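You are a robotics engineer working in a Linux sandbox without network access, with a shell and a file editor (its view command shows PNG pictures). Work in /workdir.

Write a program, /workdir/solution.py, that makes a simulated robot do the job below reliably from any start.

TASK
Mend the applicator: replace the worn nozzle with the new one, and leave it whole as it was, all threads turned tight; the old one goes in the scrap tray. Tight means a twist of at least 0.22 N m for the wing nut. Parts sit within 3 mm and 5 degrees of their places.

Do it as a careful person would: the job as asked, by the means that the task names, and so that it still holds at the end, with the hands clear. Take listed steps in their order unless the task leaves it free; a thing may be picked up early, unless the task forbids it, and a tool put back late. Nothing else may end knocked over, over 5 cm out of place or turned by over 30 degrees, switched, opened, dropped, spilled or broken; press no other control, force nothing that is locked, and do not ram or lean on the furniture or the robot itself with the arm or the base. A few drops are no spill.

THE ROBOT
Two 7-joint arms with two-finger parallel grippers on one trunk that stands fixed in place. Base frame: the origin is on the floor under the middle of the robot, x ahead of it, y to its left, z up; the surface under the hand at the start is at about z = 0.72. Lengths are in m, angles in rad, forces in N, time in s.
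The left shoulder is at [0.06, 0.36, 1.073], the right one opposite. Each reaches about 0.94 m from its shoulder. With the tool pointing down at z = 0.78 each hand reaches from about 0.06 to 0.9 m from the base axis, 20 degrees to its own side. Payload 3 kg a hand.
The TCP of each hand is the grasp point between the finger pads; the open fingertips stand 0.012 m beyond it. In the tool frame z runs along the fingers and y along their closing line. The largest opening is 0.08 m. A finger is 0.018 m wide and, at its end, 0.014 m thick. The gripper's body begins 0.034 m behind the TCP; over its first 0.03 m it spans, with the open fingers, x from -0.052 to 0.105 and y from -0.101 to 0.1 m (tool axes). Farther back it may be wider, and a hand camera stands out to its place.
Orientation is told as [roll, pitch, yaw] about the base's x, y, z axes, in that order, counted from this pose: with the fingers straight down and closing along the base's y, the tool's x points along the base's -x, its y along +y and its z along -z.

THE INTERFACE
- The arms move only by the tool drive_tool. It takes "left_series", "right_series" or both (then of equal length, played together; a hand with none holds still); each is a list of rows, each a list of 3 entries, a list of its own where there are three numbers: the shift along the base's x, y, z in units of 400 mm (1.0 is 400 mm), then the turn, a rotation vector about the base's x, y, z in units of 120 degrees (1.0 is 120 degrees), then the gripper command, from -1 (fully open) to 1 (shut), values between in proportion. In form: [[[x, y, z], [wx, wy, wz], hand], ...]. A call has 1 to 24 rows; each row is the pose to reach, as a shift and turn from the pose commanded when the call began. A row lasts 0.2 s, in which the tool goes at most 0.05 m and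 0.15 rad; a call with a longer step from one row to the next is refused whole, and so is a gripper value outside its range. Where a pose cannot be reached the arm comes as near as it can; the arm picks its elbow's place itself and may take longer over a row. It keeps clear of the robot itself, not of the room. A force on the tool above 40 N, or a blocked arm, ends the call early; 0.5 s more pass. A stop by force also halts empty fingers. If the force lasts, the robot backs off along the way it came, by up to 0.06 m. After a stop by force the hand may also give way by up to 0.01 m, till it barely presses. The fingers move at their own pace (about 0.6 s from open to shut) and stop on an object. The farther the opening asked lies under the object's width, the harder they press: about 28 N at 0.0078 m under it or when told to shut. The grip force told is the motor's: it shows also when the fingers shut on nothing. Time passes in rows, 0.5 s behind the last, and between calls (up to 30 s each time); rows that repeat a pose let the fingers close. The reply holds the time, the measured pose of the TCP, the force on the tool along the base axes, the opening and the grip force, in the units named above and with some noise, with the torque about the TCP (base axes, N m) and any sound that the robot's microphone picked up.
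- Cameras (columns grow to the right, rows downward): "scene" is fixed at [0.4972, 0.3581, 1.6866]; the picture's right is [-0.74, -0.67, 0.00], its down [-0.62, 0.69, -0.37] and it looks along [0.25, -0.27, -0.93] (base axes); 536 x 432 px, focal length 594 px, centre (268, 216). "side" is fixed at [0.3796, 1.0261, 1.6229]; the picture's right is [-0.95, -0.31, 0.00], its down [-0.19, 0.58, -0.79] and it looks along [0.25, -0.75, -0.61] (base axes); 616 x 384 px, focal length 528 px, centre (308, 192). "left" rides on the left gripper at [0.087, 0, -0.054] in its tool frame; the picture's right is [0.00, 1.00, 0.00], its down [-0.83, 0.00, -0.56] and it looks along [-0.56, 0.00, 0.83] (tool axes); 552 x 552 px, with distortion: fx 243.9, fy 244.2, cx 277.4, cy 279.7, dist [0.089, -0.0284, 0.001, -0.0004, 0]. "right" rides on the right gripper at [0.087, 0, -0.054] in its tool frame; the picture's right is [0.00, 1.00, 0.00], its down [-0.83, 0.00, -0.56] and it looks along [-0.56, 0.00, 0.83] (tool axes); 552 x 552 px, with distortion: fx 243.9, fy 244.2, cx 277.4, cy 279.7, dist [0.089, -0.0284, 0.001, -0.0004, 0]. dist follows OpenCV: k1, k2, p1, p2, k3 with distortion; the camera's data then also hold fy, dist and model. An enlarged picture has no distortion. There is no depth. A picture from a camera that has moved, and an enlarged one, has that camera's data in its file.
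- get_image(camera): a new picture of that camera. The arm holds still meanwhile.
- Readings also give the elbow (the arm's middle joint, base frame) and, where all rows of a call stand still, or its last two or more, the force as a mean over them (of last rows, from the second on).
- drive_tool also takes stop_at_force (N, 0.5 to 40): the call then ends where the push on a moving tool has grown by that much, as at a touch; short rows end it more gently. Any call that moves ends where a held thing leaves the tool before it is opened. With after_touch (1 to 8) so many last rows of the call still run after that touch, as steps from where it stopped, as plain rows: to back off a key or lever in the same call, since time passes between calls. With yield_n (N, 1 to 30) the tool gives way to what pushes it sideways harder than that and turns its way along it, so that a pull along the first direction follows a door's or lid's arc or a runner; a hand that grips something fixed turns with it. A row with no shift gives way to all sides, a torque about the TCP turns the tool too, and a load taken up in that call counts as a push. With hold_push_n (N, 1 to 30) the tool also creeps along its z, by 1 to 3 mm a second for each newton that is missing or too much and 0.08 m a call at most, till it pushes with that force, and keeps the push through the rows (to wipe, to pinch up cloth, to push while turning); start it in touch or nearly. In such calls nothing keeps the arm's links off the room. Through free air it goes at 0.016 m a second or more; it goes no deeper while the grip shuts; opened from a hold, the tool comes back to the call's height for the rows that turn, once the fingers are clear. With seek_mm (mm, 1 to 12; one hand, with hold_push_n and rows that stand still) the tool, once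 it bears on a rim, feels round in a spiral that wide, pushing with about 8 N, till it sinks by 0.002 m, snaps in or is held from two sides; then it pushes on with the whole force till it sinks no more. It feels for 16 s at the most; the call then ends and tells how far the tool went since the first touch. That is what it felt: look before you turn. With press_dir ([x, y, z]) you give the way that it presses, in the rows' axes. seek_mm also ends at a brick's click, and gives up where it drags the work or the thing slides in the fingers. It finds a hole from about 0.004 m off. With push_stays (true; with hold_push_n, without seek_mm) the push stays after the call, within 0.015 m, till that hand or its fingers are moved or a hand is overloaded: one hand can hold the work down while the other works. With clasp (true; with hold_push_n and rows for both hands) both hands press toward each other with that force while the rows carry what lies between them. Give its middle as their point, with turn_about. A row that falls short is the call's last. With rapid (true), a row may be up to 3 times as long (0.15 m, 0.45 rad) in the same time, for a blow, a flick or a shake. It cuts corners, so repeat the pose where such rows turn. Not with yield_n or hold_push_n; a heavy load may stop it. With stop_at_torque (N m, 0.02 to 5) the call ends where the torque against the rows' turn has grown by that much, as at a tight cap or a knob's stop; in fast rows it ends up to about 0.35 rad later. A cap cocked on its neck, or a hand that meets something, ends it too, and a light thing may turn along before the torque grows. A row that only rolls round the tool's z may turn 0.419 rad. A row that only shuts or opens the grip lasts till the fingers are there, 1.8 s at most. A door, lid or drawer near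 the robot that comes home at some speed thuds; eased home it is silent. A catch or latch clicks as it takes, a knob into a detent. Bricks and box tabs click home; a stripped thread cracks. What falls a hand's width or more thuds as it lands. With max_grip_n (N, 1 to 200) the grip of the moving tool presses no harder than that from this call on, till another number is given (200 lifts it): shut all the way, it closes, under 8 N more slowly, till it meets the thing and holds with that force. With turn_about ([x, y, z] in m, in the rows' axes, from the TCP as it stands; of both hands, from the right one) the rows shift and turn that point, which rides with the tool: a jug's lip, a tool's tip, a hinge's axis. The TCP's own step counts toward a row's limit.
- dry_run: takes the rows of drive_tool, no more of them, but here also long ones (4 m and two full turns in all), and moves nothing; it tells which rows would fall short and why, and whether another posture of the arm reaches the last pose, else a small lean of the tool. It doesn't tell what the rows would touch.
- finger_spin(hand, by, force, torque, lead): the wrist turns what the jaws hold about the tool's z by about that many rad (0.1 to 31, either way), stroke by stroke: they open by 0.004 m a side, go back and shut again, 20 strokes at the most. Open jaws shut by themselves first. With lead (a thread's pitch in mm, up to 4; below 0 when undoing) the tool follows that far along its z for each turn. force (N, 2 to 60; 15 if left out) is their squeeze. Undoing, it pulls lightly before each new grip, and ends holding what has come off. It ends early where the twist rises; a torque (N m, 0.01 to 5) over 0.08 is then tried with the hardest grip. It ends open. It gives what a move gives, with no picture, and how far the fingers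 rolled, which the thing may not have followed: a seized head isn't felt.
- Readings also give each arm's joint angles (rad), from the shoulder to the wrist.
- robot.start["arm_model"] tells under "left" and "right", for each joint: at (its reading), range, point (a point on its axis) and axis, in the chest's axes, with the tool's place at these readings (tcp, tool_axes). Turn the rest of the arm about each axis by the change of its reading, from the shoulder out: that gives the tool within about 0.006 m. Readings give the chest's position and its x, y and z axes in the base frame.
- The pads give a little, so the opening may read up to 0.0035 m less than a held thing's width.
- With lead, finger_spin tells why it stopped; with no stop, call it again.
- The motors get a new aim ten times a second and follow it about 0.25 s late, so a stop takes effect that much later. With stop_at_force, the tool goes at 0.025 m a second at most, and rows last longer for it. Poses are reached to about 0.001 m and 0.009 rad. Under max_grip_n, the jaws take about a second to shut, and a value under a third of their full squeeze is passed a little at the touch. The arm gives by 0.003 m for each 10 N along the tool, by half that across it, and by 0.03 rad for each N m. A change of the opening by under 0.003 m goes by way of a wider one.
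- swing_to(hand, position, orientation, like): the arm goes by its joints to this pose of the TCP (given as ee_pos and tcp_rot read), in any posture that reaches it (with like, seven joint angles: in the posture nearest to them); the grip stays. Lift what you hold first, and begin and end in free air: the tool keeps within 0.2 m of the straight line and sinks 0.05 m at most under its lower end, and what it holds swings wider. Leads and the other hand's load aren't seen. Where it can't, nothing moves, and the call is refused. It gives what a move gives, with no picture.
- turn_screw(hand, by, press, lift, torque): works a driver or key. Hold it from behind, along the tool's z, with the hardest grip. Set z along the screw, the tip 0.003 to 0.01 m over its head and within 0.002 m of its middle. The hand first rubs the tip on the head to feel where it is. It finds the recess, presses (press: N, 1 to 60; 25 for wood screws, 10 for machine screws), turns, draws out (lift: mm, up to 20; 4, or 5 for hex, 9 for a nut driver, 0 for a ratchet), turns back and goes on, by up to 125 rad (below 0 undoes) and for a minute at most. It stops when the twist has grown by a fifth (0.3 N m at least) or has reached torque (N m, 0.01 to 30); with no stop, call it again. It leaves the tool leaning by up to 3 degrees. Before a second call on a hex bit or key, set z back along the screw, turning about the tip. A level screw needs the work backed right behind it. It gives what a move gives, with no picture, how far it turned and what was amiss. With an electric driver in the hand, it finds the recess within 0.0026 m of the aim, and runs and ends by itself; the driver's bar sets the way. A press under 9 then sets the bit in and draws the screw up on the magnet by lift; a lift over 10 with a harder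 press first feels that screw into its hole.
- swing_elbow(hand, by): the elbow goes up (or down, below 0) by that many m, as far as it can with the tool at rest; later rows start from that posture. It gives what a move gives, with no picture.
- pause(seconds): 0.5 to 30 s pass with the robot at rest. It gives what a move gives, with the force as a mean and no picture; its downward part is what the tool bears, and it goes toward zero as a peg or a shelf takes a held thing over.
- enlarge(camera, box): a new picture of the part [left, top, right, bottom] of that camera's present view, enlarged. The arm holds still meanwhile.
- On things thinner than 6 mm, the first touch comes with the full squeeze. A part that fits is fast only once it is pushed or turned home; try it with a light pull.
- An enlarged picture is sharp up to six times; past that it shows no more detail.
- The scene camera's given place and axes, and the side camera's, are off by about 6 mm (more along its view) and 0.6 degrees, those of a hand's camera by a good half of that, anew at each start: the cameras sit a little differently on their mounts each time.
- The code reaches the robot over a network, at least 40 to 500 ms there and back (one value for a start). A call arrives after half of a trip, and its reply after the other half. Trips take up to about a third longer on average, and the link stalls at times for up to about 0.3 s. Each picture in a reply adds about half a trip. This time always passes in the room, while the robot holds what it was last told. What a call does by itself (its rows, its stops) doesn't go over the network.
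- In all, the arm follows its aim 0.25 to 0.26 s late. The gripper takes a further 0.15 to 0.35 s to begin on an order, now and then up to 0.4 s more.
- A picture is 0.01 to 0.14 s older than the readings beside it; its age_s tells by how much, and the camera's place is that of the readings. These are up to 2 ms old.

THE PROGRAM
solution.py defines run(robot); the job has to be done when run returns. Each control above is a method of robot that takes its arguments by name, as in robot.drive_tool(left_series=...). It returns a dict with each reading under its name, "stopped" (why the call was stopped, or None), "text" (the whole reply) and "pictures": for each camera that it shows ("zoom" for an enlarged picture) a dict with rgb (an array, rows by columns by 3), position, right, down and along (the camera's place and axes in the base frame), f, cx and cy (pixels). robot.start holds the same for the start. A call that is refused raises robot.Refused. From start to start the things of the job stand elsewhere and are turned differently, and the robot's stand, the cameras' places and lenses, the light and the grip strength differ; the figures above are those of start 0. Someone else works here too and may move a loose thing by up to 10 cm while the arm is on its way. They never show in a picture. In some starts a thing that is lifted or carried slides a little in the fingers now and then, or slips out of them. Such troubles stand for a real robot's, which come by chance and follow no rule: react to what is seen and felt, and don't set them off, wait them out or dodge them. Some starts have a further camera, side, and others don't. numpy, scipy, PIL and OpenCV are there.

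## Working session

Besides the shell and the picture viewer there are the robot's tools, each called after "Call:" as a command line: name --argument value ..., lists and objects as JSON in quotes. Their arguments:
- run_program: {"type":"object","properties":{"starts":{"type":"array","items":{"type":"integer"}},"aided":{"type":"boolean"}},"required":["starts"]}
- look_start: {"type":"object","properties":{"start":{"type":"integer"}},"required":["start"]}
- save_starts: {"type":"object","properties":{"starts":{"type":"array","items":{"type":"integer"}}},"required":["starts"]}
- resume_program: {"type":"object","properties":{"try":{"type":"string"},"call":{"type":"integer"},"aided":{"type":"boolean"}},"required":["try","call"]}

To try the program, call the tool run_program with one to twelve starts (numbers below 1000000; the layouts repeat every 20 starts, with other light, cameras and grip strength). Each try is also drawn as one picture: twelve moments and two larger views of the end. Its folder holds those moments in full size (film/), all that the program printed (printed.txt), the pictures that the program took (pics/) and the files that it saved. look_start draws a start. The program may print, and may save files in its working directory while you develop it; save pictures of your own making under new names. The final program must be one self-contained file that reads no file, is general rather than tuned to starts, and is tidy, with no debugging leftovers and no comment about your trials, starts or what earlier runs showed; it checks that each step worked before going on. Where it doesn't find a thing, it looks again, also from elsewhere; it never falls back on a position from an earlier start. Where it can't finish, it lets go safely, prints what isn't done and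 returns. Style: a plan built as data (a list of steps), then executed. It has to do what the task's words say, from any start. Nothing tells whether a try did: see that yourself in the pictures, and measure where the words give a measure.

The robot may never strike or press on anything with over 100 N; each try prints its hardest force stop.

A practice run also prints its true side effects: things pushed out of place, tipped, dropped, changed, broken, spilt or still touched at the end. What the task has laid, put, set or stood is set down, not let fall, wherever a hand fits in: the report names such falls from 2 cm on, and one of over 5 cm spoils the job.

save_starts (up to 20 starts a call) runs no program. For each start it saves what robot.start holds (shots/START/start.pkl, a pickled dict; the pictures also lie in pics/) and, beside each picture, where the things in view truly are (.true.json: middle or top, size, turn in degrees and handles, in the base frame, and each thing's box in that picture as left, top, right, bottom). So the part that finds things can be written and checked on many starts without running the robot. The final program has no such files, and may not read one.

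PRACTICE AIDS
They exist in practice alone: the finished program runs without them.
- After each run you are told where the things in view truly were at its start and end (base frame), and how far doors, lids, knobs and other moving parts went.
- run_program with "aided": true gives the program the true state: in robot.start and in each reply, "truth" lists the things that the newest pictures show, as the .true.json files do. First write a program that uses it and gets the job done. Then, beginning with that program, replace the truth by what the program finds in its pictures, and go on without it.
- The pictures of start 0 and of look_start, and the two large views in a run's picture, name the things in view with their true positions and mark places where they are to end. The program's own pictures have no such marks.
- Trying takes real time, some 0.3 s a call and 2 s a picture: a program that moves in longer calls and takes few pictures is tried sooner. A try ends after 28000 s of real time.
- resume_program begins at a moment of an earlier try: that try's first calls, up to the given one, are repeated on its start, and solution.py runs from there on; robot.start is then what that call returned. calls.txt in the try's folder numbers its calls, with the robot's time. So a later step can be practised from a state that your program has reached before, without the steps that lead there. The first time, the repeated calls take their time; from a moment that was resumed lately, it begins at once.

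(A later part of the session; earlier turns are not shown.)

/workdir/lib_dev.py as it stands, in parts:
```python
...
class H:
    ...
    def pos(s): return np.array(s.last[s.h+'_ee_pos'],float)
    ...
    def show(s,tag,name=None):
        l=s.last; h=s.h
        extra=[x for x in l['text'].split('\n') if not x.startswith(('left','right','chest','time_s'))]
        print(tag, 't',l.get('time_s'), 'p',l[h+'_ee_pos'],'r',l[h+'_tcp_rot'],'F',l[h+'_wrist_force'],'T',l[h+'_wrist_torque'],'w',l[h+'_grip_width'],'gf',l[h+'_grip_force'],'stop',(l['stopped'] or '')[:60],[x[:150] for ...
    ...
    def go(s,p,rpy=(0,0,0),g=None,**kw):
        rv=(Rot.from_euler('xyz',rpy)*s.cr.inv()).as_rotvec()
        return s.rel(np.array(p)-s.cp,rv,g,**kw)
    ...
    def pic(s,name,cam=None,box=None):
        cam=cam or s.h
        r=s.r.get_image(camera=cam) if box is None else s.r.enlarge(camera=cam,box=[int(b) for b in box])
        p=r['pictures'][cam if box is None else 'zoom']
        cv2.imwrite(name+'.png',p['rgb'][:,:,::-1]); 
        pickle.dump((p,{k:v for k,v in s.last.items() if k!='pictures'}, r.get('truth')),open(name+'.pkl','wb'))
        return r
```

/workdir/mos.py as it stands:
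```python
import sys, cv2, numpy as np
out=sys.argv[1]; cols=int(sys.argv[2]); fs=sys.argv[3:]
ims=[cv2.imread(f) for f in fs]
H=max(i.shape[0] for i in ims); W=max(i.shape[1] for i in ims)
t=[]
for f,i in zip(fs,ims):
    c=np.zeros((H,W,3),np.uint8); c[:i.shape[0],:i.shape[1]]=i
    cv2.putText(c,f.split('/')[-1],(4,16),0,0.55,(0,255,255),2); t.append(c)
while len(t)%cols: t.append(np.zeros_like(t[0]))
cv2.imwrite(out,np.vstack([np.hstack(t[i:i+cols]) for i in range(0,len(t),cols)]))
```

```bash
cd /workdir; R=$(ls -d runs/* | tail -1); cat $R/printed.txt | sed 's/stopped in row//; s/(left hand)//; s/, (\[0.5[0-9]*, 0.2[0-9]*, 0.733\], [-0-9.]*, 0)//; s/ r \[[^,]*,[^,]*,/ r/; s/, / /g; s/0\././g' | cut -c1-290;  python3 mos.py view/m.png 5 $R/g[0-9]*.png ; tail -3 $R/calls.txt
```

```text
a t 474.0 p [.6153 .1426 .8707] r .0] F [.7 -.2 -1.3] T [-.03 .01 -.02] w .0599 gf .0 stop   [([.615 .141 .751] -66.0 0)]
b t 475.1 p [.6151 .1414 .8212] r -.002] F [-.7 -.1 .1] T [-.02 -.02 .0] w .0599 gf .1 stop   [([.617 .197 .751] -66.0 0)]
c t 476.3 p [.6179 .1984 .8207] r -.002] F [.6 -.4 .2] T [-.02 -.04 .01] w .0599 gf .2 stop   [([.617 .197 .751] -66.0 0)]
grip t 482.0 p [.6175 .1975 .7527] r -.003] F [-.8 .7 .4] T [-.02 .02 .01] w .0312 gf 28.0 stop   [([.617 .198 .751] -66.0 0)]
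above t 485.9 p [.7375 .2538 .8255] r -.002] F [-1.0 .2 -.5] T [.05 -.06 -.02] w .0312 gf 28.0 stop   [([.737 .254 .823] -66.0 0)]
touch t 488.6 p [.7375 .2516 .8145] r -.003] F [.4 -.8 -.5] T [-.05 .0 -.02] w .0312 gf 27.8 stop  8 : the force on the tool changed   [([.737 .252 .812] -66.0 0)]
seek t 492.7 p [.7364 .2503 .8059] r .005] F [-.7 .5 .8] T [-.01 -.04 .0] w .0312 gf 28.3 stop  4 : it sank and bears again or is ['the left tool went since the first touch: [-.0011 -.001 -.0081]'] [([.736 .25 .804] -65.0 0)]
up t 495.2 p [.7365 .2497 .886] r .005] F [.1 -1.1 -.2] T [.02 .02 -.01] w .0552 gf .1 stop   [([.736 .25 .803] -65.0 0)]
above t 50.0 p [.617 .0301 .7798] r 1.576] F [.1 -.5 -.4] T [-.04 -.03 -.03] w .0726 gf .1 stop   [([.618 .031 .726] -9.0 0)]
grip t 505.1 p [.6177 .0313 .7348] r 1.576] F [-1.3 .6 3.0] T [.11 .16 -.02] w .0518 gf 27.6 stop   [([.618 .031 .726] -9.0 0)]
above t 509.6 p [.7372 .2509 .85] r 1.595] F [-.9 .7 -2.0] T [.03 .01 .01] w .0518 gf 28.3 stop   [([.738 .25 .841] -89.0 0)]
touch t 512.5 p [.7366 .2505 .8289] r 1.594] F [.3 .6 -2.4] T [-.02 .03 -.01] w .0518 gf 27.9 stop  9 : the force on the tool changed   [([.737 .25 .82] -89.0 0)]
seek t 521.0 p [.7357 .2506 .8049] r 1.573] F [.7 -.8 -1.8] T [.01 .0 .02] w .0518 gf 27.9 stop  4 : it sank and bears again or is ['the left tool went since the first touch: [-.0013 .0001 -.023]'] [([.736 .25 .796] -9.0 5)]
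up t 523.4 p [.7368 .2497 .8844] r 1.573] F [1.0 .5 -1.4] T [.02 .02 .0] w .07 gf .1 stop   [([.736 .249 .794] -9.0 0)]
grip t 533.7 p [.5897 .3017 .7397] r -.4] F [-.1 -.2 -.6] T [.0 .01 .01] w .0173 gf 28.4 stop   [([.59 .302 .733] -22.0 0)]
above t 539.9 p [.7366 .3068 .8392] r 1.546] F [.2 .7 .7] T [.01 .0 -.02] w .0175 gf 28.4 stop   [([.737 .308 .833] 9.0 0)]
touch t 542.9 p [.7372 .3079 .8336] r 1.555] F [.2 -.2 .4] T [-.03 .0 .02] w .0175 gf 28.0 stop  10 : the force on the tool changed  [([.737 .309 .827] 9.0 0)]
seek t 547.8 p [.735 .3048 .8271] r 1.555] F [.7 -.4 1.1] T [.01 .04 .01] w .0175 gf 27.8 stop  4 : it sank and bears again or is ['the left tool went since the first touch: [-.002 -.0028 -.0064]'] [([.735 .306 .82] 9.0 0)]
centred t 549.1 p [.735 .3048 .8271] r 1.555] F [1.0 -3.0 -1.3] T [.02 -.04 .03] w .0175 gf 28.1 stop   [([.735 .306 .82] 9.0 0)]
turn0 t 553.1 p [.7351 .3063 .8265] r -1.59] F [.5 .2 -3.0] T [.03 .0 -.05] w .0175 gf 28.6 stop   [([.735 .306 .82] -9.0 0)]
turn1 t 565.5 p [.735 .3052 .8263] r -1.588] F [.4 -1.2 -.5] T [-.03 .0 -.04] w .0174 gf 28.1 stop   [([.735 .306 .819] 9.0 0)]
turn2 t 577.8 p [.7354 .3062 .8253] r -1.588] F [-.4 .5 2.1] T [.0 .0 .01] w .0175 gf 28.1 stop   [([.735 .306 .819] -9.0 0)]
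turn3 t 589.1 p [.735 .3054 .825] r -1.588] F [4.2 -2.6 -.5] T [-.04 .02 .02] w .0171 gf 28.0 stop   [([.735 .306 .818] 91.0 0)]
turn4 t 60.8 p [.7351 .3057 .8241] r -1.586] F [-.4 .3 -.7] T [.04 -.01 .02] w .0174 gf 27.8 stop   [([.735 .306 .817] -9.0 0)]
turn5 t 612.0 p [.7352 .3052 .8236] r -1.595] F [-.4 -3.4 .2] T [.01 -.01 -.02] w .0175 gf 27.6 stop   [([.735 .306 .817] 9.0 0)]
turn6 t 623.4 p [.7351 .3051 .8227] r -1.59] F [-.1 -.5 1.0] T [.06 -.02 .05] w .0177 gf 27.6 stop   [([.735 .306 .816] -9.0 0)]
turn7 t 634.7 p [.7352 .3056 .8224] r -1.592] F [1.2 .3 .1] T [.02 .0 .04] w .0174 gf 28.2 stop   [([.735 .306 .815] 9.0 0)]
turn8 t 646.1 p [.735 .3055 .8217] r -1.587] F [-.9 -1.3 2.5] T [.02 .04 -.04] w .0174 gf 27.8 stop   [([.735 .306 .815] -9.0 0)]
turn9 t 657.5 p [.7348 .3054 .8205] r -1.594] F [2.6 -2.9 .6] T [.03 .04 .02] w .0176 gf 28.2 stop   [([.735 .306 .814] 9.0 0)]
turn10 t 668.7 p [.735 .3054 .8203] r -1.588] F [-.4 .5 .4] T [-.04 -.06 -.01] w .0174 gf 28.0 stop   [([.735 .306 .814] -9.0 0)]
turn11 t 68.0 p [.7351 .3051 .819] r -1.588] F [.1 -.1 -.1] T [.07 .01 -.04] w .0175 gf 28.3 stop   [([.735 .306 .813] 9.0 0)]
turn12 t 691.7 p [.7351 .305 .8186] r -1.59] F [-.3 -2.8 .9] T [.04 -.01 .04] w .0176 gf 27.9 stop   [([.735 .306 .812] -9.0 0)]
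turn13 t 703.2 p [.7351 .3053 .82] r -1.592] F [2.2 -1.1 2.1] T [-.05 .0 -.02] w .0175 gf 27.7 stop   [([.735 .306 .812] 9.0 0)]
turn14 t 714.8 p [.7351 .3045 .8179] r -1.592] F [-2.8 -3.1 1.1] T [.05 -.11 -.03] w .0176 gf 28.0 stop   [([.735 .306 .811] -9.0 0)]
pause t 724.3 p [.7351 .3063 .8178] r 1.553] F [2.6 -.7 -.2] T [-.02 .0 .03] w .0175 gf 28.8 stop   [([.735 .306 .811] -91.0 0)]
pause t 726.9 p [.7352 .3063 .8178] r 1.476] F [.1 .3 -.2] T [.01 .01 .0] w .0175 gf 28.2 stop   [([.735 .306 .811] -95.0 0)]
pause t 729.5 p [.7352 .3063 .8178] r 1.396] F [.1 .9 -.8] T [-.04 .01 -.02] w .0175 gf 27.8 stop   [([.735 .306 .811] -10.0 0)]
pause t 732.1 p [.7353 .3063 .8178] r 1.315] F [-.8 .1 2.2] T [.03 .04 -.05] w .0175 gf 27.7 stop   [([.735 .306 .811] -104.0 0)]
pause t 734.7 p [.7353 .3063 .8177] r 1.238] F [.0 1.0 .0] T [-.03 -.01 -.03] w .0175 gf 28.3 stop   [([.735 .306 .811] -109.0 0)]
pause t 737.3 p [.7353 .3063 .8177] r 1.155] F [1.0 .0 -.3] T [.01 .01 .0] w .0175 gf 28.5 stop   [([.735 .306 .811] -113.0 0)]
pause t 739.9 p [.7354 .3059 .8176] r 1.077] F [.3 .1 -.1] T [.01 -.01 -.01] w .0175 gf 27.9 stop   [([.735 .306 .811] -118.0 0)]
pause t 742.5 p [.7354 .3059 .8176] r .997] F [-.3 .5 -.2] T [-.02 .02 -.02] w .0175 gf 28.3 stop   [([.735 .306 .811] -123.0 0)]
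pause t 745.1 p [.7355 .3059 .8176] r .915] F [-.3 .2 .3] T [.02 .0 -.08] w .0175 gf 28.0 stop   [([.735 .306 .811] -127.0 0)]
pause t 747.7 p [.7355 .3059 .8176] r .836] F [3.8 1.3 .2] T [-.01 -.01 -.01] w .0175 gf 28.2 stop   [([.735 .306 .811] -132.0 0)]
pause t 75.3 p [.7355 .3058 .8176] r .759] F [3.3 1.5 -.4] T [-.02 .03 .01] w .0175 gf 28.1 stop   [([.735 .306 .811] -136.0 0)]
pause t 752.9 p [.7355 .3058 .8175] r .675] F [2.4 1.6 .3] T [.0 .02 .02] w .0175 gf 27.9 stop   [([.735 .306 .811] -141.0 0)]
pause t 755.5 p [.7355 .3058 .8175] r .595] F [2.5 2.0 -.8] T [-.01 -.01 .0] w .0175 gf 27.9 stop   [([.735 .306 .811] -146.0 0)]
pause t 758.1 p [.7356 .3057 .8175] r .517] F [2.5 1.4 -.5] T [.03 .01 .0] w .0175 gf 28.1 stop   [([.735 .306 .811] -15.0 0)]
pause t 76.8 p [.7356 .3057 .8175] r .438] F [4.0 1.1 .1] T [-.03 .04 .03] w .0175 gf 28.4 stop   [([.735 .306 .811] -155.0 0)]
pause t 763.5 p [.7356 .3057 .8175] r .352] F [1.0 .4 -.2] T [.01 .02 -.03] w .0175 gf 28.0 stop   [([.735 .306 .811] -159.0 0)]
pause t 766.9 p [.7356 .3056 .8175] r .274] F [.8 -.1 -4.5] T [-.01 -.06 -.01] w .0175 gf 28.2 stop   [([.735 .306 .811] -164.0 0)]
pause t 769.7 p [.7356 .3056 .8175] r .193] F [3.2 -2.3 -3.7] T [.0 -.01 .01] w .0175 gf 28.0 stop   [([.735 .306 .811] -169.0 0)]
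pause t 772.3 p [.7356 .3056 .8174] r .117] F [4.7 -.8 -5.1] T [.07 .08 -.02] w .0175 gf 28.0 stop   [([.735 .306 .811] -173.0 0)]
pause t 774.9 p [.7356 .3056 .8174] r .04] F [2.5 -1.3 -4.0] T [-.03 .02 .01] w .0175 gf 28.2 stop   [([.735 .306 .811] -177.0 0)]
pause t 777.5 p [.7356 .3055 .8174] r -.038] F [.4 -1.0 -4.3] T [-.01 -.02 .02] w .0175 gf 28.3 stop   [([.735 .306 .811] 178.0 0)]
pause t 78.2 p [.7356 .3055 .8174] r -.122] F [-1.1 -.4 -2.8] T [.0 .0 -.01] w .0175 gf 28.2 stop   [([.735 .306 .811] 173.0 0)]
pause t 782.8 p [.7356 .3054 .8174] r -.203] F [3.3 -1.5 -.5] T [.0 -.01 .02] w .0175 gf 28.2 stop   [([.735 .306 .811] 169.0 0)]
pause t 785.4 p [.7356 .3054 .8174] r -.281] F [3.2 -2.5 -.3] T [.01 .03 .05] w .0175 gf 27.5 stop   [([.735 .306 .811] 164.0 0)]
pause t 788.0 p [.7356 .3054 .8174] r -.363] F [1.8 -2.4 -.1] T [.0 .0 .0] w .0175 gf 28.4 stop   [([.735 .306 .811] 16.0 0)]
pause t 79.6 p [.7357 .3054 .8172] r -.443] F [2.2 -2.2 -.3] T [.0 .04 .02] w .0175 gf 28.1 stop   [([.735 .306 .811] 155.0 0)]
pause t 793.2 p [.7357 .3054 .8172] r -.52] F [2.6 -2.3 -2.7] T [-.01 .04 .01] w .0175 gf 28.3 stop   [([.735 .306 .811] 151.0 0)]
pause t 795.8 p [.7357 .3054 .8172] r -.605] F [3.4 -2.8 -1.8] T [-.04 .0 .02] w .0175 gf 28.6 stop   [([.735 .306 .811] 146.0 0)]
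pause t 798.4 p [.7357 .3053 .8172] r -.686] F [3.6 -2.5 -1.1] T [-.01 -.02 .0] w .0175 gf 28.0 stop   [([.735 .306 .811] 141.0 0)]
pause t 801.0 p [.7357 .3053 .8172] r -.767] F [4.3 -1.8 -.6] T [.02 .02 .03] w .0175 gf 28.4 stop   [([.735 .306 .811] 137.0 0)]
[([.734 .25 .796] -9.0 6)]
grip t 813.6 p [.5816 .2404 .7387] r -.417] F [.0 .9 .9] T [.03 .01 -.02] w .0173 gf 27.9 stop   [([.735 .306 .811] 132.0 0)]
above t 819.9 p [.7345 .1954 .8394] r 1.558] F [-.7 .3 -1.2] T [.0 .0 .03] w .0173 gf 27.9 stop   [([.735 .306 .811] 132.0 0) ([.734 .195 .834] 9.0 0)]
touch t 823.8 p [.7352 .194 .8273] r 1.558] F [.8 .7 1.7] T [-.04 .02 .03] w .0173 gf 27.5 stop  15 : the force on the tool changed  [([.735 .306 .811] 132.0 0) ([.735 .194 .821] 91.0 0)]
seek t 827.9 p [.7346 .194 .8272] r 1.56] F [1.0 .2 1.4] T [.02 .0 .0] w .0173 gf 28.2 stop  4 : it sank and bears again or is ['the left tool went since the first touch: [-.0008 -.0002 .0003]'] [([.735 .306 .811] 132.0 0) ([.735 .194 .821] 91.0 1)]
centred t 829.2 p [.7348 .1937 .8281] r 1.56] F [.8 .6 -.3] T [-.05 -.01 .0] w .0173 gf 28.0 stop   [([.735 .306 .811] 132.0 0) ([.735 .194 .822] 91.0 1)]
turn0 t 833.3 p [.735 .1938 .8266] r -1.005] F [.1 -.7 -1.3] T [-.04 .04 -.02] w .0173 gf 28.4 stop  14 : the torque grew by the amount  [([.735 .306 .811] 132.0 0) ([.735 .194 .82] -55.0 0)]
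pause t 835.1 p [.735 .1938 .8266] r -1.004] F [-.1 .2 .2] T [-.03 .08 -.07] w .0173 gf 27.4 stop   [([.735 .306 .811] 132.0 0) ([.735 .194 .82] -55.0 0)]
pause t 837.7 p [.735 .1938 .8266] r -1.091] F [-1.5 -.7 -.6] T [-.03 .01 .02] w .0173 gf 27.6 stop   [([.735 .306 .811] 132.0 0) ([.735 .194 .82] -6.0 0)]
pause t 84.3 p [.735 .1938 .8266] r -1.173] F [-.1 -.8 -.6] T [.0 -.01 .04] w .0173 gf 27.9 stop   [([.735 .306 .811] 132.0 0) ([.735 .194 .82] -65.0 0)]
pause t 842.9 p [.735 .1938 .8266] r -1.25] F [.0 -.4 .3] T [.01 -.01 .04] w .0173 gf 28.1 stop   [([.735 .306 .811] 132.0 0) ([.735 .194 .82] -69.0 0)]
pause t 845.5 p [.7349 .1938 .8266] r -1.326] F [-.6 -.4 .1] T [.01 -.02 .05] w .0173 gf 28.0 stop   [([.735 .306 .811] 132.0 0) ([.735 .194 .82] -74.0 0)]
pause t 848.0 p [.7349 .1937 .8265] r -1.407] F [.1 -.3 -.7] T [.03 -.02 .06] w .0173 gf 28.1 stop   [([.735 .306 .811] 132.0 0) ([.735 .194 .82] -78.0 0)]
pause t 85.6 p [.7349 .194 .8265] r -1.491] F [1.9 -1.9 -.4] T [.02 -.06 .03] w .0175 gf 28.2 stop   [([.735 .306 .811] 132.0 0) ([.735 .194 .82] -81.0 0)]
pause t 853.2 p [.7349 .1943 .8265] r -1.571] F [-.1 1.0 .7] T [.0 -.01 .0] w .0174 gf 28.2 stop   [([.735 .306 .811] 132.0 0) ([.735 .194 .82] -82.0 0)]
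pause t 855.8 p [.7349 .1938 .8265] r -1.649] F [-1.5 .3 .4] T [.02 -.05 -.06] w .0172 gf 28.1 stop   [([.735 .306 .811] 132.0 0) ([.735 .194 .82] -83.0 0)]
pause t 858.4 p [.7349 .1938 .8265] r -1.728] F [2.2 1.0 1.0] T [.01 -.05 .01] w .0166 gf 28.5 stop   [([.735 .306 .811] 132.0 0) ([.735 .194 .82] -83.0 0)]
pause t 861.0 p [.7348 .1935 .8265] r -1.806] F [2.9 .5 .8] T [-.06 .03 -.07] w .0163 gf 27.9 stop   [([.735 .306 .811] 132.0 0) ([.735 .194 .82] -83.0 0)]
pause t 863.5 p [.7348 .1936 .8265] r -1.889] F [4.5 -2.3 -2.7] T [.02 -.1 .01] w .0163 gf 28.0 stop   [([.735 .306 .811] 132.0 0) ([.735 .194 .82] -87.0 0)]
pause t 866.2 p [.7348 .1936 .8265] r -1.965] F [4.0 -2.4 -1.7] T [.09 .03 .0] w .0163 gf 28.1 stop   [([.735 .306 .811] 132.0 0) ([.735 .194 .82] -91.0 0)]
pause t 868.8 p [.7348 .1936 .8265] r -2.046] F [4.7 -2.8 -.3] T [.04 .07 .05] w .0163 gf 27.7 stop   [([.735 .306 .811] 132.0 0) ([.735 .194 .82] -96.0 0)]
pause t 871.4 p [.7348 .1936 .8264] r -2.129] F [.1 -.7 -3.7] T [.03 -.02 .03] w .0163 gf 27.6 stop   [([.735 .306 .811] 133.0 0) ([.735 .194 .82] -10.0 0)]
pause t 874.0 p [.7348 .1936 .8264] r -2.206] F [-.9 -.2 -.3] T [.06 .02 .06] w .0163 gf 28.3 stop   [([.735 .306 .811] 133.0 0) ([.735 .194 .82] -104.0 0)]
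pause t 876.6 p [.7348 .1936 .8264] r -2.29] F [.0 -.3 -3.9] T [.03 -.01 .06] w .0163 gf 28.0 stop   [([.735 .306 .811] 133.0 0) ([.735 .194 .82] -109.0 0)]
pause t 879.3 p [.7348 .1936 .8264] r -2.365] F [-1.8 -.5 -2.9] T [.01 -.01 .06] w .0163 gf 27.7 stop   [([.735 .306 .811] 133.0 0) ([.735 .194 .82] -113.0 0)]
pause t 882.0 p [.7347 .1937 .8264] r -2.447] F [2.1 -1.7 -.6] T [-.15 -.05 .01] w .0163 gf 28.3 stop   [([.735 .306 .811] 133.0 0) ([.735 .194 .82] -118.0 0)]
pause t 884.5 p [.7347 .1937 .8264] r -2.527] F [-1.4 .4 -.2] T [-.13 -.05 .04] w .0163 gf 28.0 stop   [([.735 .306 .811] 134.0 0) ([.735 .194 .82] -122.0 0)]
[([.734 .25 .796] -9.0 5)]
539 884.5 s pause
540 885.8 s drive_tool
541 887.0 s drive_tool
```

```bash
cd /workdir; cat > exp7.py <<'EOF'
Z=np.array([0,0,1.0]); P=np.pi
def run(robot):
    h=H(robot); r=H(robot,'right')
    T={t['name']:np.array(t.get('centre',t.get('top'))) for t in robot.start['truth']}
    ax,ay,_=T['clamp plate']
    r.go((0.35,-0.5,1.05)); h.pic('scene','scene')
    L=[((0.60,ay+0.05,1.0),(0,0,0)),((0.60,ay-0.22,1.0),(0,0,0)),((0.70,ay-0.17,0.98),(0,0,-P/2)),((0.74,ay+0.05,0.98),(0,0,-P/2)),
       ((ax,ay,0.88),(0,0,-P/2)),((ax,ay,0.88),(0,0,0)),((ax-0.02,ay,0.88),(0,-0.35,0)),((ax-0.03,ay,0.89),(0,0.35,0)),((ax,ay,0.88),(0,0,1.4)),((0.74,ay,0.98),(0,0,1.4))]
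    for i,(p,e) in enumerate(L):
        h.go(p,e,hold=1,rstep=0.145); h.pic(f's{i}')
        if np.linalg.norm(h.pos()-p)>0.003: h.show(f'short {i}')
    n=T['new nozzle']; d=n[:2]-[0.06,0.36]; az=np.arctan2(d[1],d[0]); rr=np.hypot(*d)
    p=np.r_[n[:2]-d/rr*max(0,rr-0.77),0.87]
    h.go((p[0],p[1],0.95),(0,0,az)); h.go(p,(0,0,az),hold=1); h.pic('nz')
    print(robot.dry_run(left_series=[[[0.3,-0.3,0],[0,0,0],-1]])['text'])
EOF
cat lib_dev.py exp7.py > solution.py
```

```text
(no output)
```

Call:
run_program --starts '[1,8,10,13,15,16]' --aided true

```text
start 1: the program ran to its end; ended at 33 s after 26 calls; force stops 0; side effects: none; picture: runs/008_start1/film.png
truly, at the start (base frame, m): new nozzle middle [0.671, 0.253, 0.75], turned 94.0 degrees; clamp plate middle [0.735, 0.25, 0.794], turned -90.0 degrees; wing nut middle [0.735, 0.306, 0.813], turned -90.0 degrees; wing nut middle [0.735, 0.194, 0.813], turned -90.0 degrees; worn nozzle middle [0.735, 0.25, 0.803], turned -90.0 degrees; scrap top [0.718, -0.011, 0.724], turned -116.0 degrees; green plug middle [0.621, 0.395, 0.727], turned 1.0 degrees; scrap tray middle [0.718, -0.011, 0.735], turned -116.0 degrees; blue plug middle [0.657, 0.455, 0.727], turned 1.0 degrees; red plug middle [0.693, 0.395, 0.727], turned 1.0 degrees; white plug middle [0.729, 0.455, 0.727], turned 1.0 degrees
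truly, at the end (base frame, m): new nozzle middle [0.671, 0.253, 0.75], turned 94.0 degrees; clamp plate middle [0.735, 0.25, 0.794], turned -90.0 degrees; wing nut middle [0.735, 0.306, 0.813], turned -90.0 degrees; wing nut middle [0.735, 0.194, 0.813], turned -90.0 degrees; worn nozzle middle [0.735, 0.25, 0.803], turned -90.0 degrees; scrap top [0.718, -0.011, 0.724], turned -116.0 degrees; red plug middle [0.693, 0.395, 0.727], turned 1.0 degrees; green plug middle [0.621, 0.395, 0.727], turned 1.0 degrees; blue plug middle [0.657, 0.455, 0.727], turned 1.0 degrees; white plug middle [0.729, 0.455, 0.727], turned 1.0 degrees; scrap tray middle [0.718, -0.011, 0.735], turned -116.0 degrees; applicator leaflet middle [0.956, 0.127, 0.853], turned -99.0 degrees
short 4 t 15.8 p [0.7381, 0.2514, 0.8799] r [0.003, 0.0, -1.569] F [-0.7, -0.1, 0.5] T [-0.03, -0.01, -0.01] w 0.08 gf 0.0 stop   
short 9 t 28.1 p [0.7377, 0.2505, 0.9823] r [0.002, 0.002, 1.396] F [0.0, 0.3, 0.3] T [0.02, -0.03, -0.01] w 0.08 gf 0.1 stop   
every row is in reach

start 8: the program ran to its end; ended at 30 s after 26 calls; force stops 0; side effects: none; picture: runs/008_start8/film.png
truly, at the start (base frame, m): new nozzle middle [0.818, 0.065, 0.75], turned -74.0 degrees; clamp plate middle [0.735, 0.2, 0.794], turned -90.0 degrees; wing nut middle [0.735, 0.256, 0.813], turned -90.0 degrees; wing nut middle [0.735, 0.144, 0.813], turned -90.0 degrees; worn nozzle middle [0.735, 0.2, 0.803], turned -90.0 degrees; scrap top [0.789, -0.122, 0.724], turned -121.0 degrees; green plug middle [0.621, 0.345, 0.727], turned 1.0 degrees; scrap tray middle [0.789, -0.122, 0.735], turned -121.0 degrees; blue plug middle [0.657, 0.405, 0.727], turned 1.0 degrees; red plug middle [0.693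, 0.345, 0.727], turned 1.0 degrees
truly, at the end (base frame, m): new nozzle middle [0.818, 0.065, 0.75], turned -74.0 degrees; clamp plate middle [0.735, 0.2, 0.794], turned -90.0 degrees; wing nut middle [0.735, 0.256, 0.813], turned -90.0 degrees; wing nut middle [0.735, 0.144, 0.813], turned -90.0 degrees; worn nozzle middle [0.735, 0.2, 0.803], turned -90.0 degrees; scrap top [0.789, -0.122, 0.724], turned -121.0 degrees; scrap tray middle [0.789, -0.122, 0.735], turned -121.0 degrees; applicator leaflet middle [1.069, 0.144, 0.853], turned -94.0 degrees; red plug middle [0.693, 0.345, 0.727], turned 1.0 degrees; green plug middle [0.621, 0.345, 0.727], turned 1.0 degrees; white plug middle [0.729, 0.405, 0.727], turned 1.0 degrees; blue plug middle [0.657, 0.405, 0.727], turned 1.0 degrees
short 0 t 4.7 p [0.597, 0.2504, 0.999] r [0.0, 0.002, -0.002] F [-0.7, 1.1, -0.4] T [0.02, -0.04, -0.01] w 0.0802 gf 0.1 stop   
left hand would fall short: row 1 (row 1: the arm is stretched; short by 0.128 m and 0.0 rad; no clear posture reaches the last pose from here)

start 10: the program ran to its end; ended at 40 s after 26 calls; force stops 0; side effects: none; picture: runs/008_start10/film.png
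truly, at the start (base frame, m): new nozzle middle [0.77, 0.322, 0.75], turned -6.0 degrees; clamp plate middle [0.735, 0.2, 0.794], turned -90.0 degrees; wing nut middle [0.735, 0.256, 0.813], turned -90.0 degrees; wing nut middle [0.735, 0.144, 0.813], turned -90.0 degrees; worn nozzle middle [0.735, 0.2, 0.803], turned -90.0 degrees; scrap top [0.752, -0.095, 0.724], turned -83.0 degrees; green plug middle [0.621, 0.345, 0.727], turned 1.0 degrees; blue plug middle [0.657, 0.405, 0.727], turned 1.0 degrees
truly, at the end (base frame, m): new nozzle middle [0.77, 0.322, 0.75], turned -6.0 degrees; clamp plate middle [0.735, 0.2, 0.794], turned -90.0 degrees; wing nut middle [0.735, 0.256, 0.813], turned -90.0 degrees; wing nut middle [0.735, 0.144, 0.813], turned -90.0 degrees; worn nozzle middle [0.735, 0.2, 0.803], turned -90.0 degrees; scrap top [0.752, -0.095, 0.724], turned -83.0 degrees; red plug middle [0.693, 0.345, 0.727], turned 1.0 degrees; white plug middle [0.729, 0.405, 0.727], turned 1.0 degrees; blue plug middle [0.657, 0.405, 0.727], turned 1.0 degrees; green plug middle [0.621, 0.345, 0.727], turned 1.0 degrees; applicator leaflet middle [1.026, 0.139, 0.853], turned -81.0 degrees; wiring chart middle [1.064, 0.6, 0.853], turned -90.0 degrees; scrap tray middle [0.752, -0.095, 0.735], turned -83.0 degrees
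left hand would fall short: row 1 (row 1: the arm is stretched; short by 0.045 m and 0.0 rad; no clear posture reaches the last pose from here)

start 13: the program ran to its end; ended at 34 s after 26 calls; force stops 0; side effects: none; picture: runs/008_start13/film.png
truly, at the start (base frame, m): new nozzle middle [0.863, 0.159, 0.75], turned -174.0 degrees; clamp plate middle [0.735, 0.15, 0.794], turned -90.0 degrees; wing nut middle [0.735, 0.206, 0.813], turned -90.0 degrees; wing nut middle [0.735, 0.094, 0.813], turned -90.0 degrees; worn nozzle middle [0.735, 0.15, 0.803], turned -90.0 degrees; scrap top [0.67, -0.078, 0.724], turned -10.0 degrees; scrap tray middle [0.67, -0.078, 0.735], turned -10.0 degrees; green plug middle [0.621, 0.295, 0.727], turned 1.0 degrees; blue plug middle [0.657, 0.355, 0.727], turned 1.0 degrees; red plug middle [0.693, 0.295, 0.727], turned 1.0 degrees; white plug middle [0.729, 0.355, 0.727], turned 1.0 degrees
truly, at the end (base frame, m): new nozzle middle [0.863, 0.159, 0.75], turned -174.0 degrees; clamp plate middle [0.735, 0.15, 0.794], turned -90.0 degrees; wing nut middle [0.735, 0.206, 0.813], turned -90.0 degrees; wing nut middle [0.735, 0.094, 0.813], turned -90.0 degrees; worn nozzle middle [0.735, 0.15, 0.803], turned -90.0 degrees; scrap top [0.67, -0.078, 0.724], turned -10.0 degrees; red plug middle [0.693, 0.295, 0.727], turned 1.0 degrees; applicator leaflet middle [1.041, 0.104, 0.853], turned -90.0 degrees; white plug middle [0.729, 0.355, 0.727], turned 1.0 degrees; scrap tray middle [0.67, -0.078, 0.735], turned -10.0 degrees
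short 3 t 14.0 p [0.7399, 0.202, 0.9777] r [0.0, -0.002, -1.572] F [0.7, 0.5, 0.2] T [0.01, 0.02, -0.02] w 0.08 gf 0.1 stop   
left hand would fall short: row 1 (row 1: the arm is stretched; short by 0.126 m and 0.0 rad; no clear posture reaches the last pose from here)

start 15: the program ran to its end; ended at 31 s after 26 calls; force stops 0; side effects: none; picture: runs/008_start15/film.png
truly, at the start (base frame, m): new nozzle middle [0.668, 0.155, 0.75], turned 8.0 degrees; clamp plate middle [0.735, 0.15, 0.794], turned -90.0 degrees; wing nut middle [0.735, 0.206, 0.813], turned -90.0 degrees; wing nut middle [0.735, 0.094, 0.813], turned -90.0 degrees; worn nozzle middle [0.735, 0.15, 0.803], turned -90.0 degrees; scrap top [0.677, -0.003, 0.724], turned 116.0 degrees; scrap tray middle [0.677, -0.003, 0.735], turned 116.0 degrees; green plug middle [0.621, 0.295, 0.727], turned 1.0 degrees; blue plug middle [0.657, 0.355, 0.727], turned 1.0 degrees; applicator leaflet middle [0.932, 0.032, 0.853], turned -80.0 degrees; red plug middle [0.693, 0.295, 0.727], turned 1.0 degrees; white plug middle [0.729, 0.355, 0.727], turned 1.0 degrees
truly, at the end (base frame, m): new nozzle middle [0.668, 0.155, 0.75], turned 8.0 degrees; clamp plate middle [0.735, 0.15, 0.794], turned -90.0 degrees; wing nut middle [0.735, 0.206, 0.813], turned -90.0 degrees; wing nut middle [0.735, 0.094, 0.813], turned -90.0 degrees; worn nozzle middle [0.735, 0.15, 0.803], turned -90.0 degrees; scrap top [0.677, -0.003, 0.724], turned 116.0 degrees; red plug middle [0.693, 0.295, 0.727], turned 1.0 degrees; green plug middle [0.621, 0.295, 0.727], turned 1.0 degrees; scrap tray middle [0.677, -0.003, 0.735], turned 116.0 degrees; blue plug middle [0.657, 0.355,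 0.727], turned 1.0 degrees; white plug middle [0.729, 0.355, 0.727], turned 1.0 degrees; applicator leaflet middle [0.932, 0.032, 0.853], turned -80.0 degrees
short 3 t 14.0 p [0.737, 0.201, 0.9808] r [0.0, -0.002, -1.569] F [-0.5, -0.9, -0.7] T [0.03, -0.03, 0.02] w 0.0799 gf 0.0 stop   
every row is in reach

start 16: the program ran to its end; ended at 41 s after 26 calls; force stops 0; side effects: none; picture: runs/008_start16/film.png
truly, at the start (base frame, m): new nozzle middle [0.792, -0.027, 0.75], turned -123.0 degrees; clamp plate middle [0.735, 0.2, 0.794], turned -90.0 degrees; wing nut middle [0.735, 0.256, 0.813], turned -90.0 degrees; wing nut middle [0.735, 0.144, 0.813], turned -90.0 degrees; worn nozzle middle [0.735, 0.2, 0.803], turned -90.0 degrees; scrap top [0.64, -0.127, 0.724], turned -78.0 degrees; green plug middle [0.621, 0.345, 0.727], turned 1.0 degrees; blue plug middle [0.657, 0.405, 0.727], turned 1.0 degrees; red plug middle [0.693, 0.345, 0.727], turned 1.0 degrees; white plug middle [0.729, 0.405, 0.727], turned 1.0 degrees
truly, at the end (base frame, m): new nozzle middle [0.792, -0.027, 0.75], turned -123.0 degrees; clamp plate middle [0.735, 0.2, 0.794], turned -90.0 degrees; wing nut middle [0.735, 0.256, 0.813], turned -90.0 degrees; wing nut middle [0.735, 0.144, 0.813], turned -90.0 degrees; worn nozzle middle [0.735, 0.2, 0.803], turned -90.0 degrees; scrap top [0.64, -0.127, 0.724], turned -78.0 degrees; scrap tray middle [0.64, -0.127, 0.735], turned -78.0 degrees; applicator leaflet middle [0.973, 0.014, 0.853], turned -91.0 degrees; red plug middle [0.693, 0.345, 0.727], turned 1.0 degrees; green plug middle [0.621, 0.345, 0.727], turned 1.0 degrees; white plug middle [0.729, 0.405, 0.727], turned 1.0 degrees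; blue plug middle [0.657, 0.405, 0.727], turned 1.0 degrees
left hand would fall short: row 1 (row 1: the arm is stretched; short by 0.131 m and 0.0 rad; no clear posture reaches the last pose from here)
```

```bash
cd /workdir; ls runs; R=$(ls -d runs/*start15 | tail -1); python3 mos.py view/m.png 4 $R/s[0-9].png $R/nz.png $R/scene.png
```

```text
002_start0
003_start0
004_start0
005_start0
006_start0
007_start0
008_start1
008_start10
008_start13
008_start15
008_start16
008_start8
```

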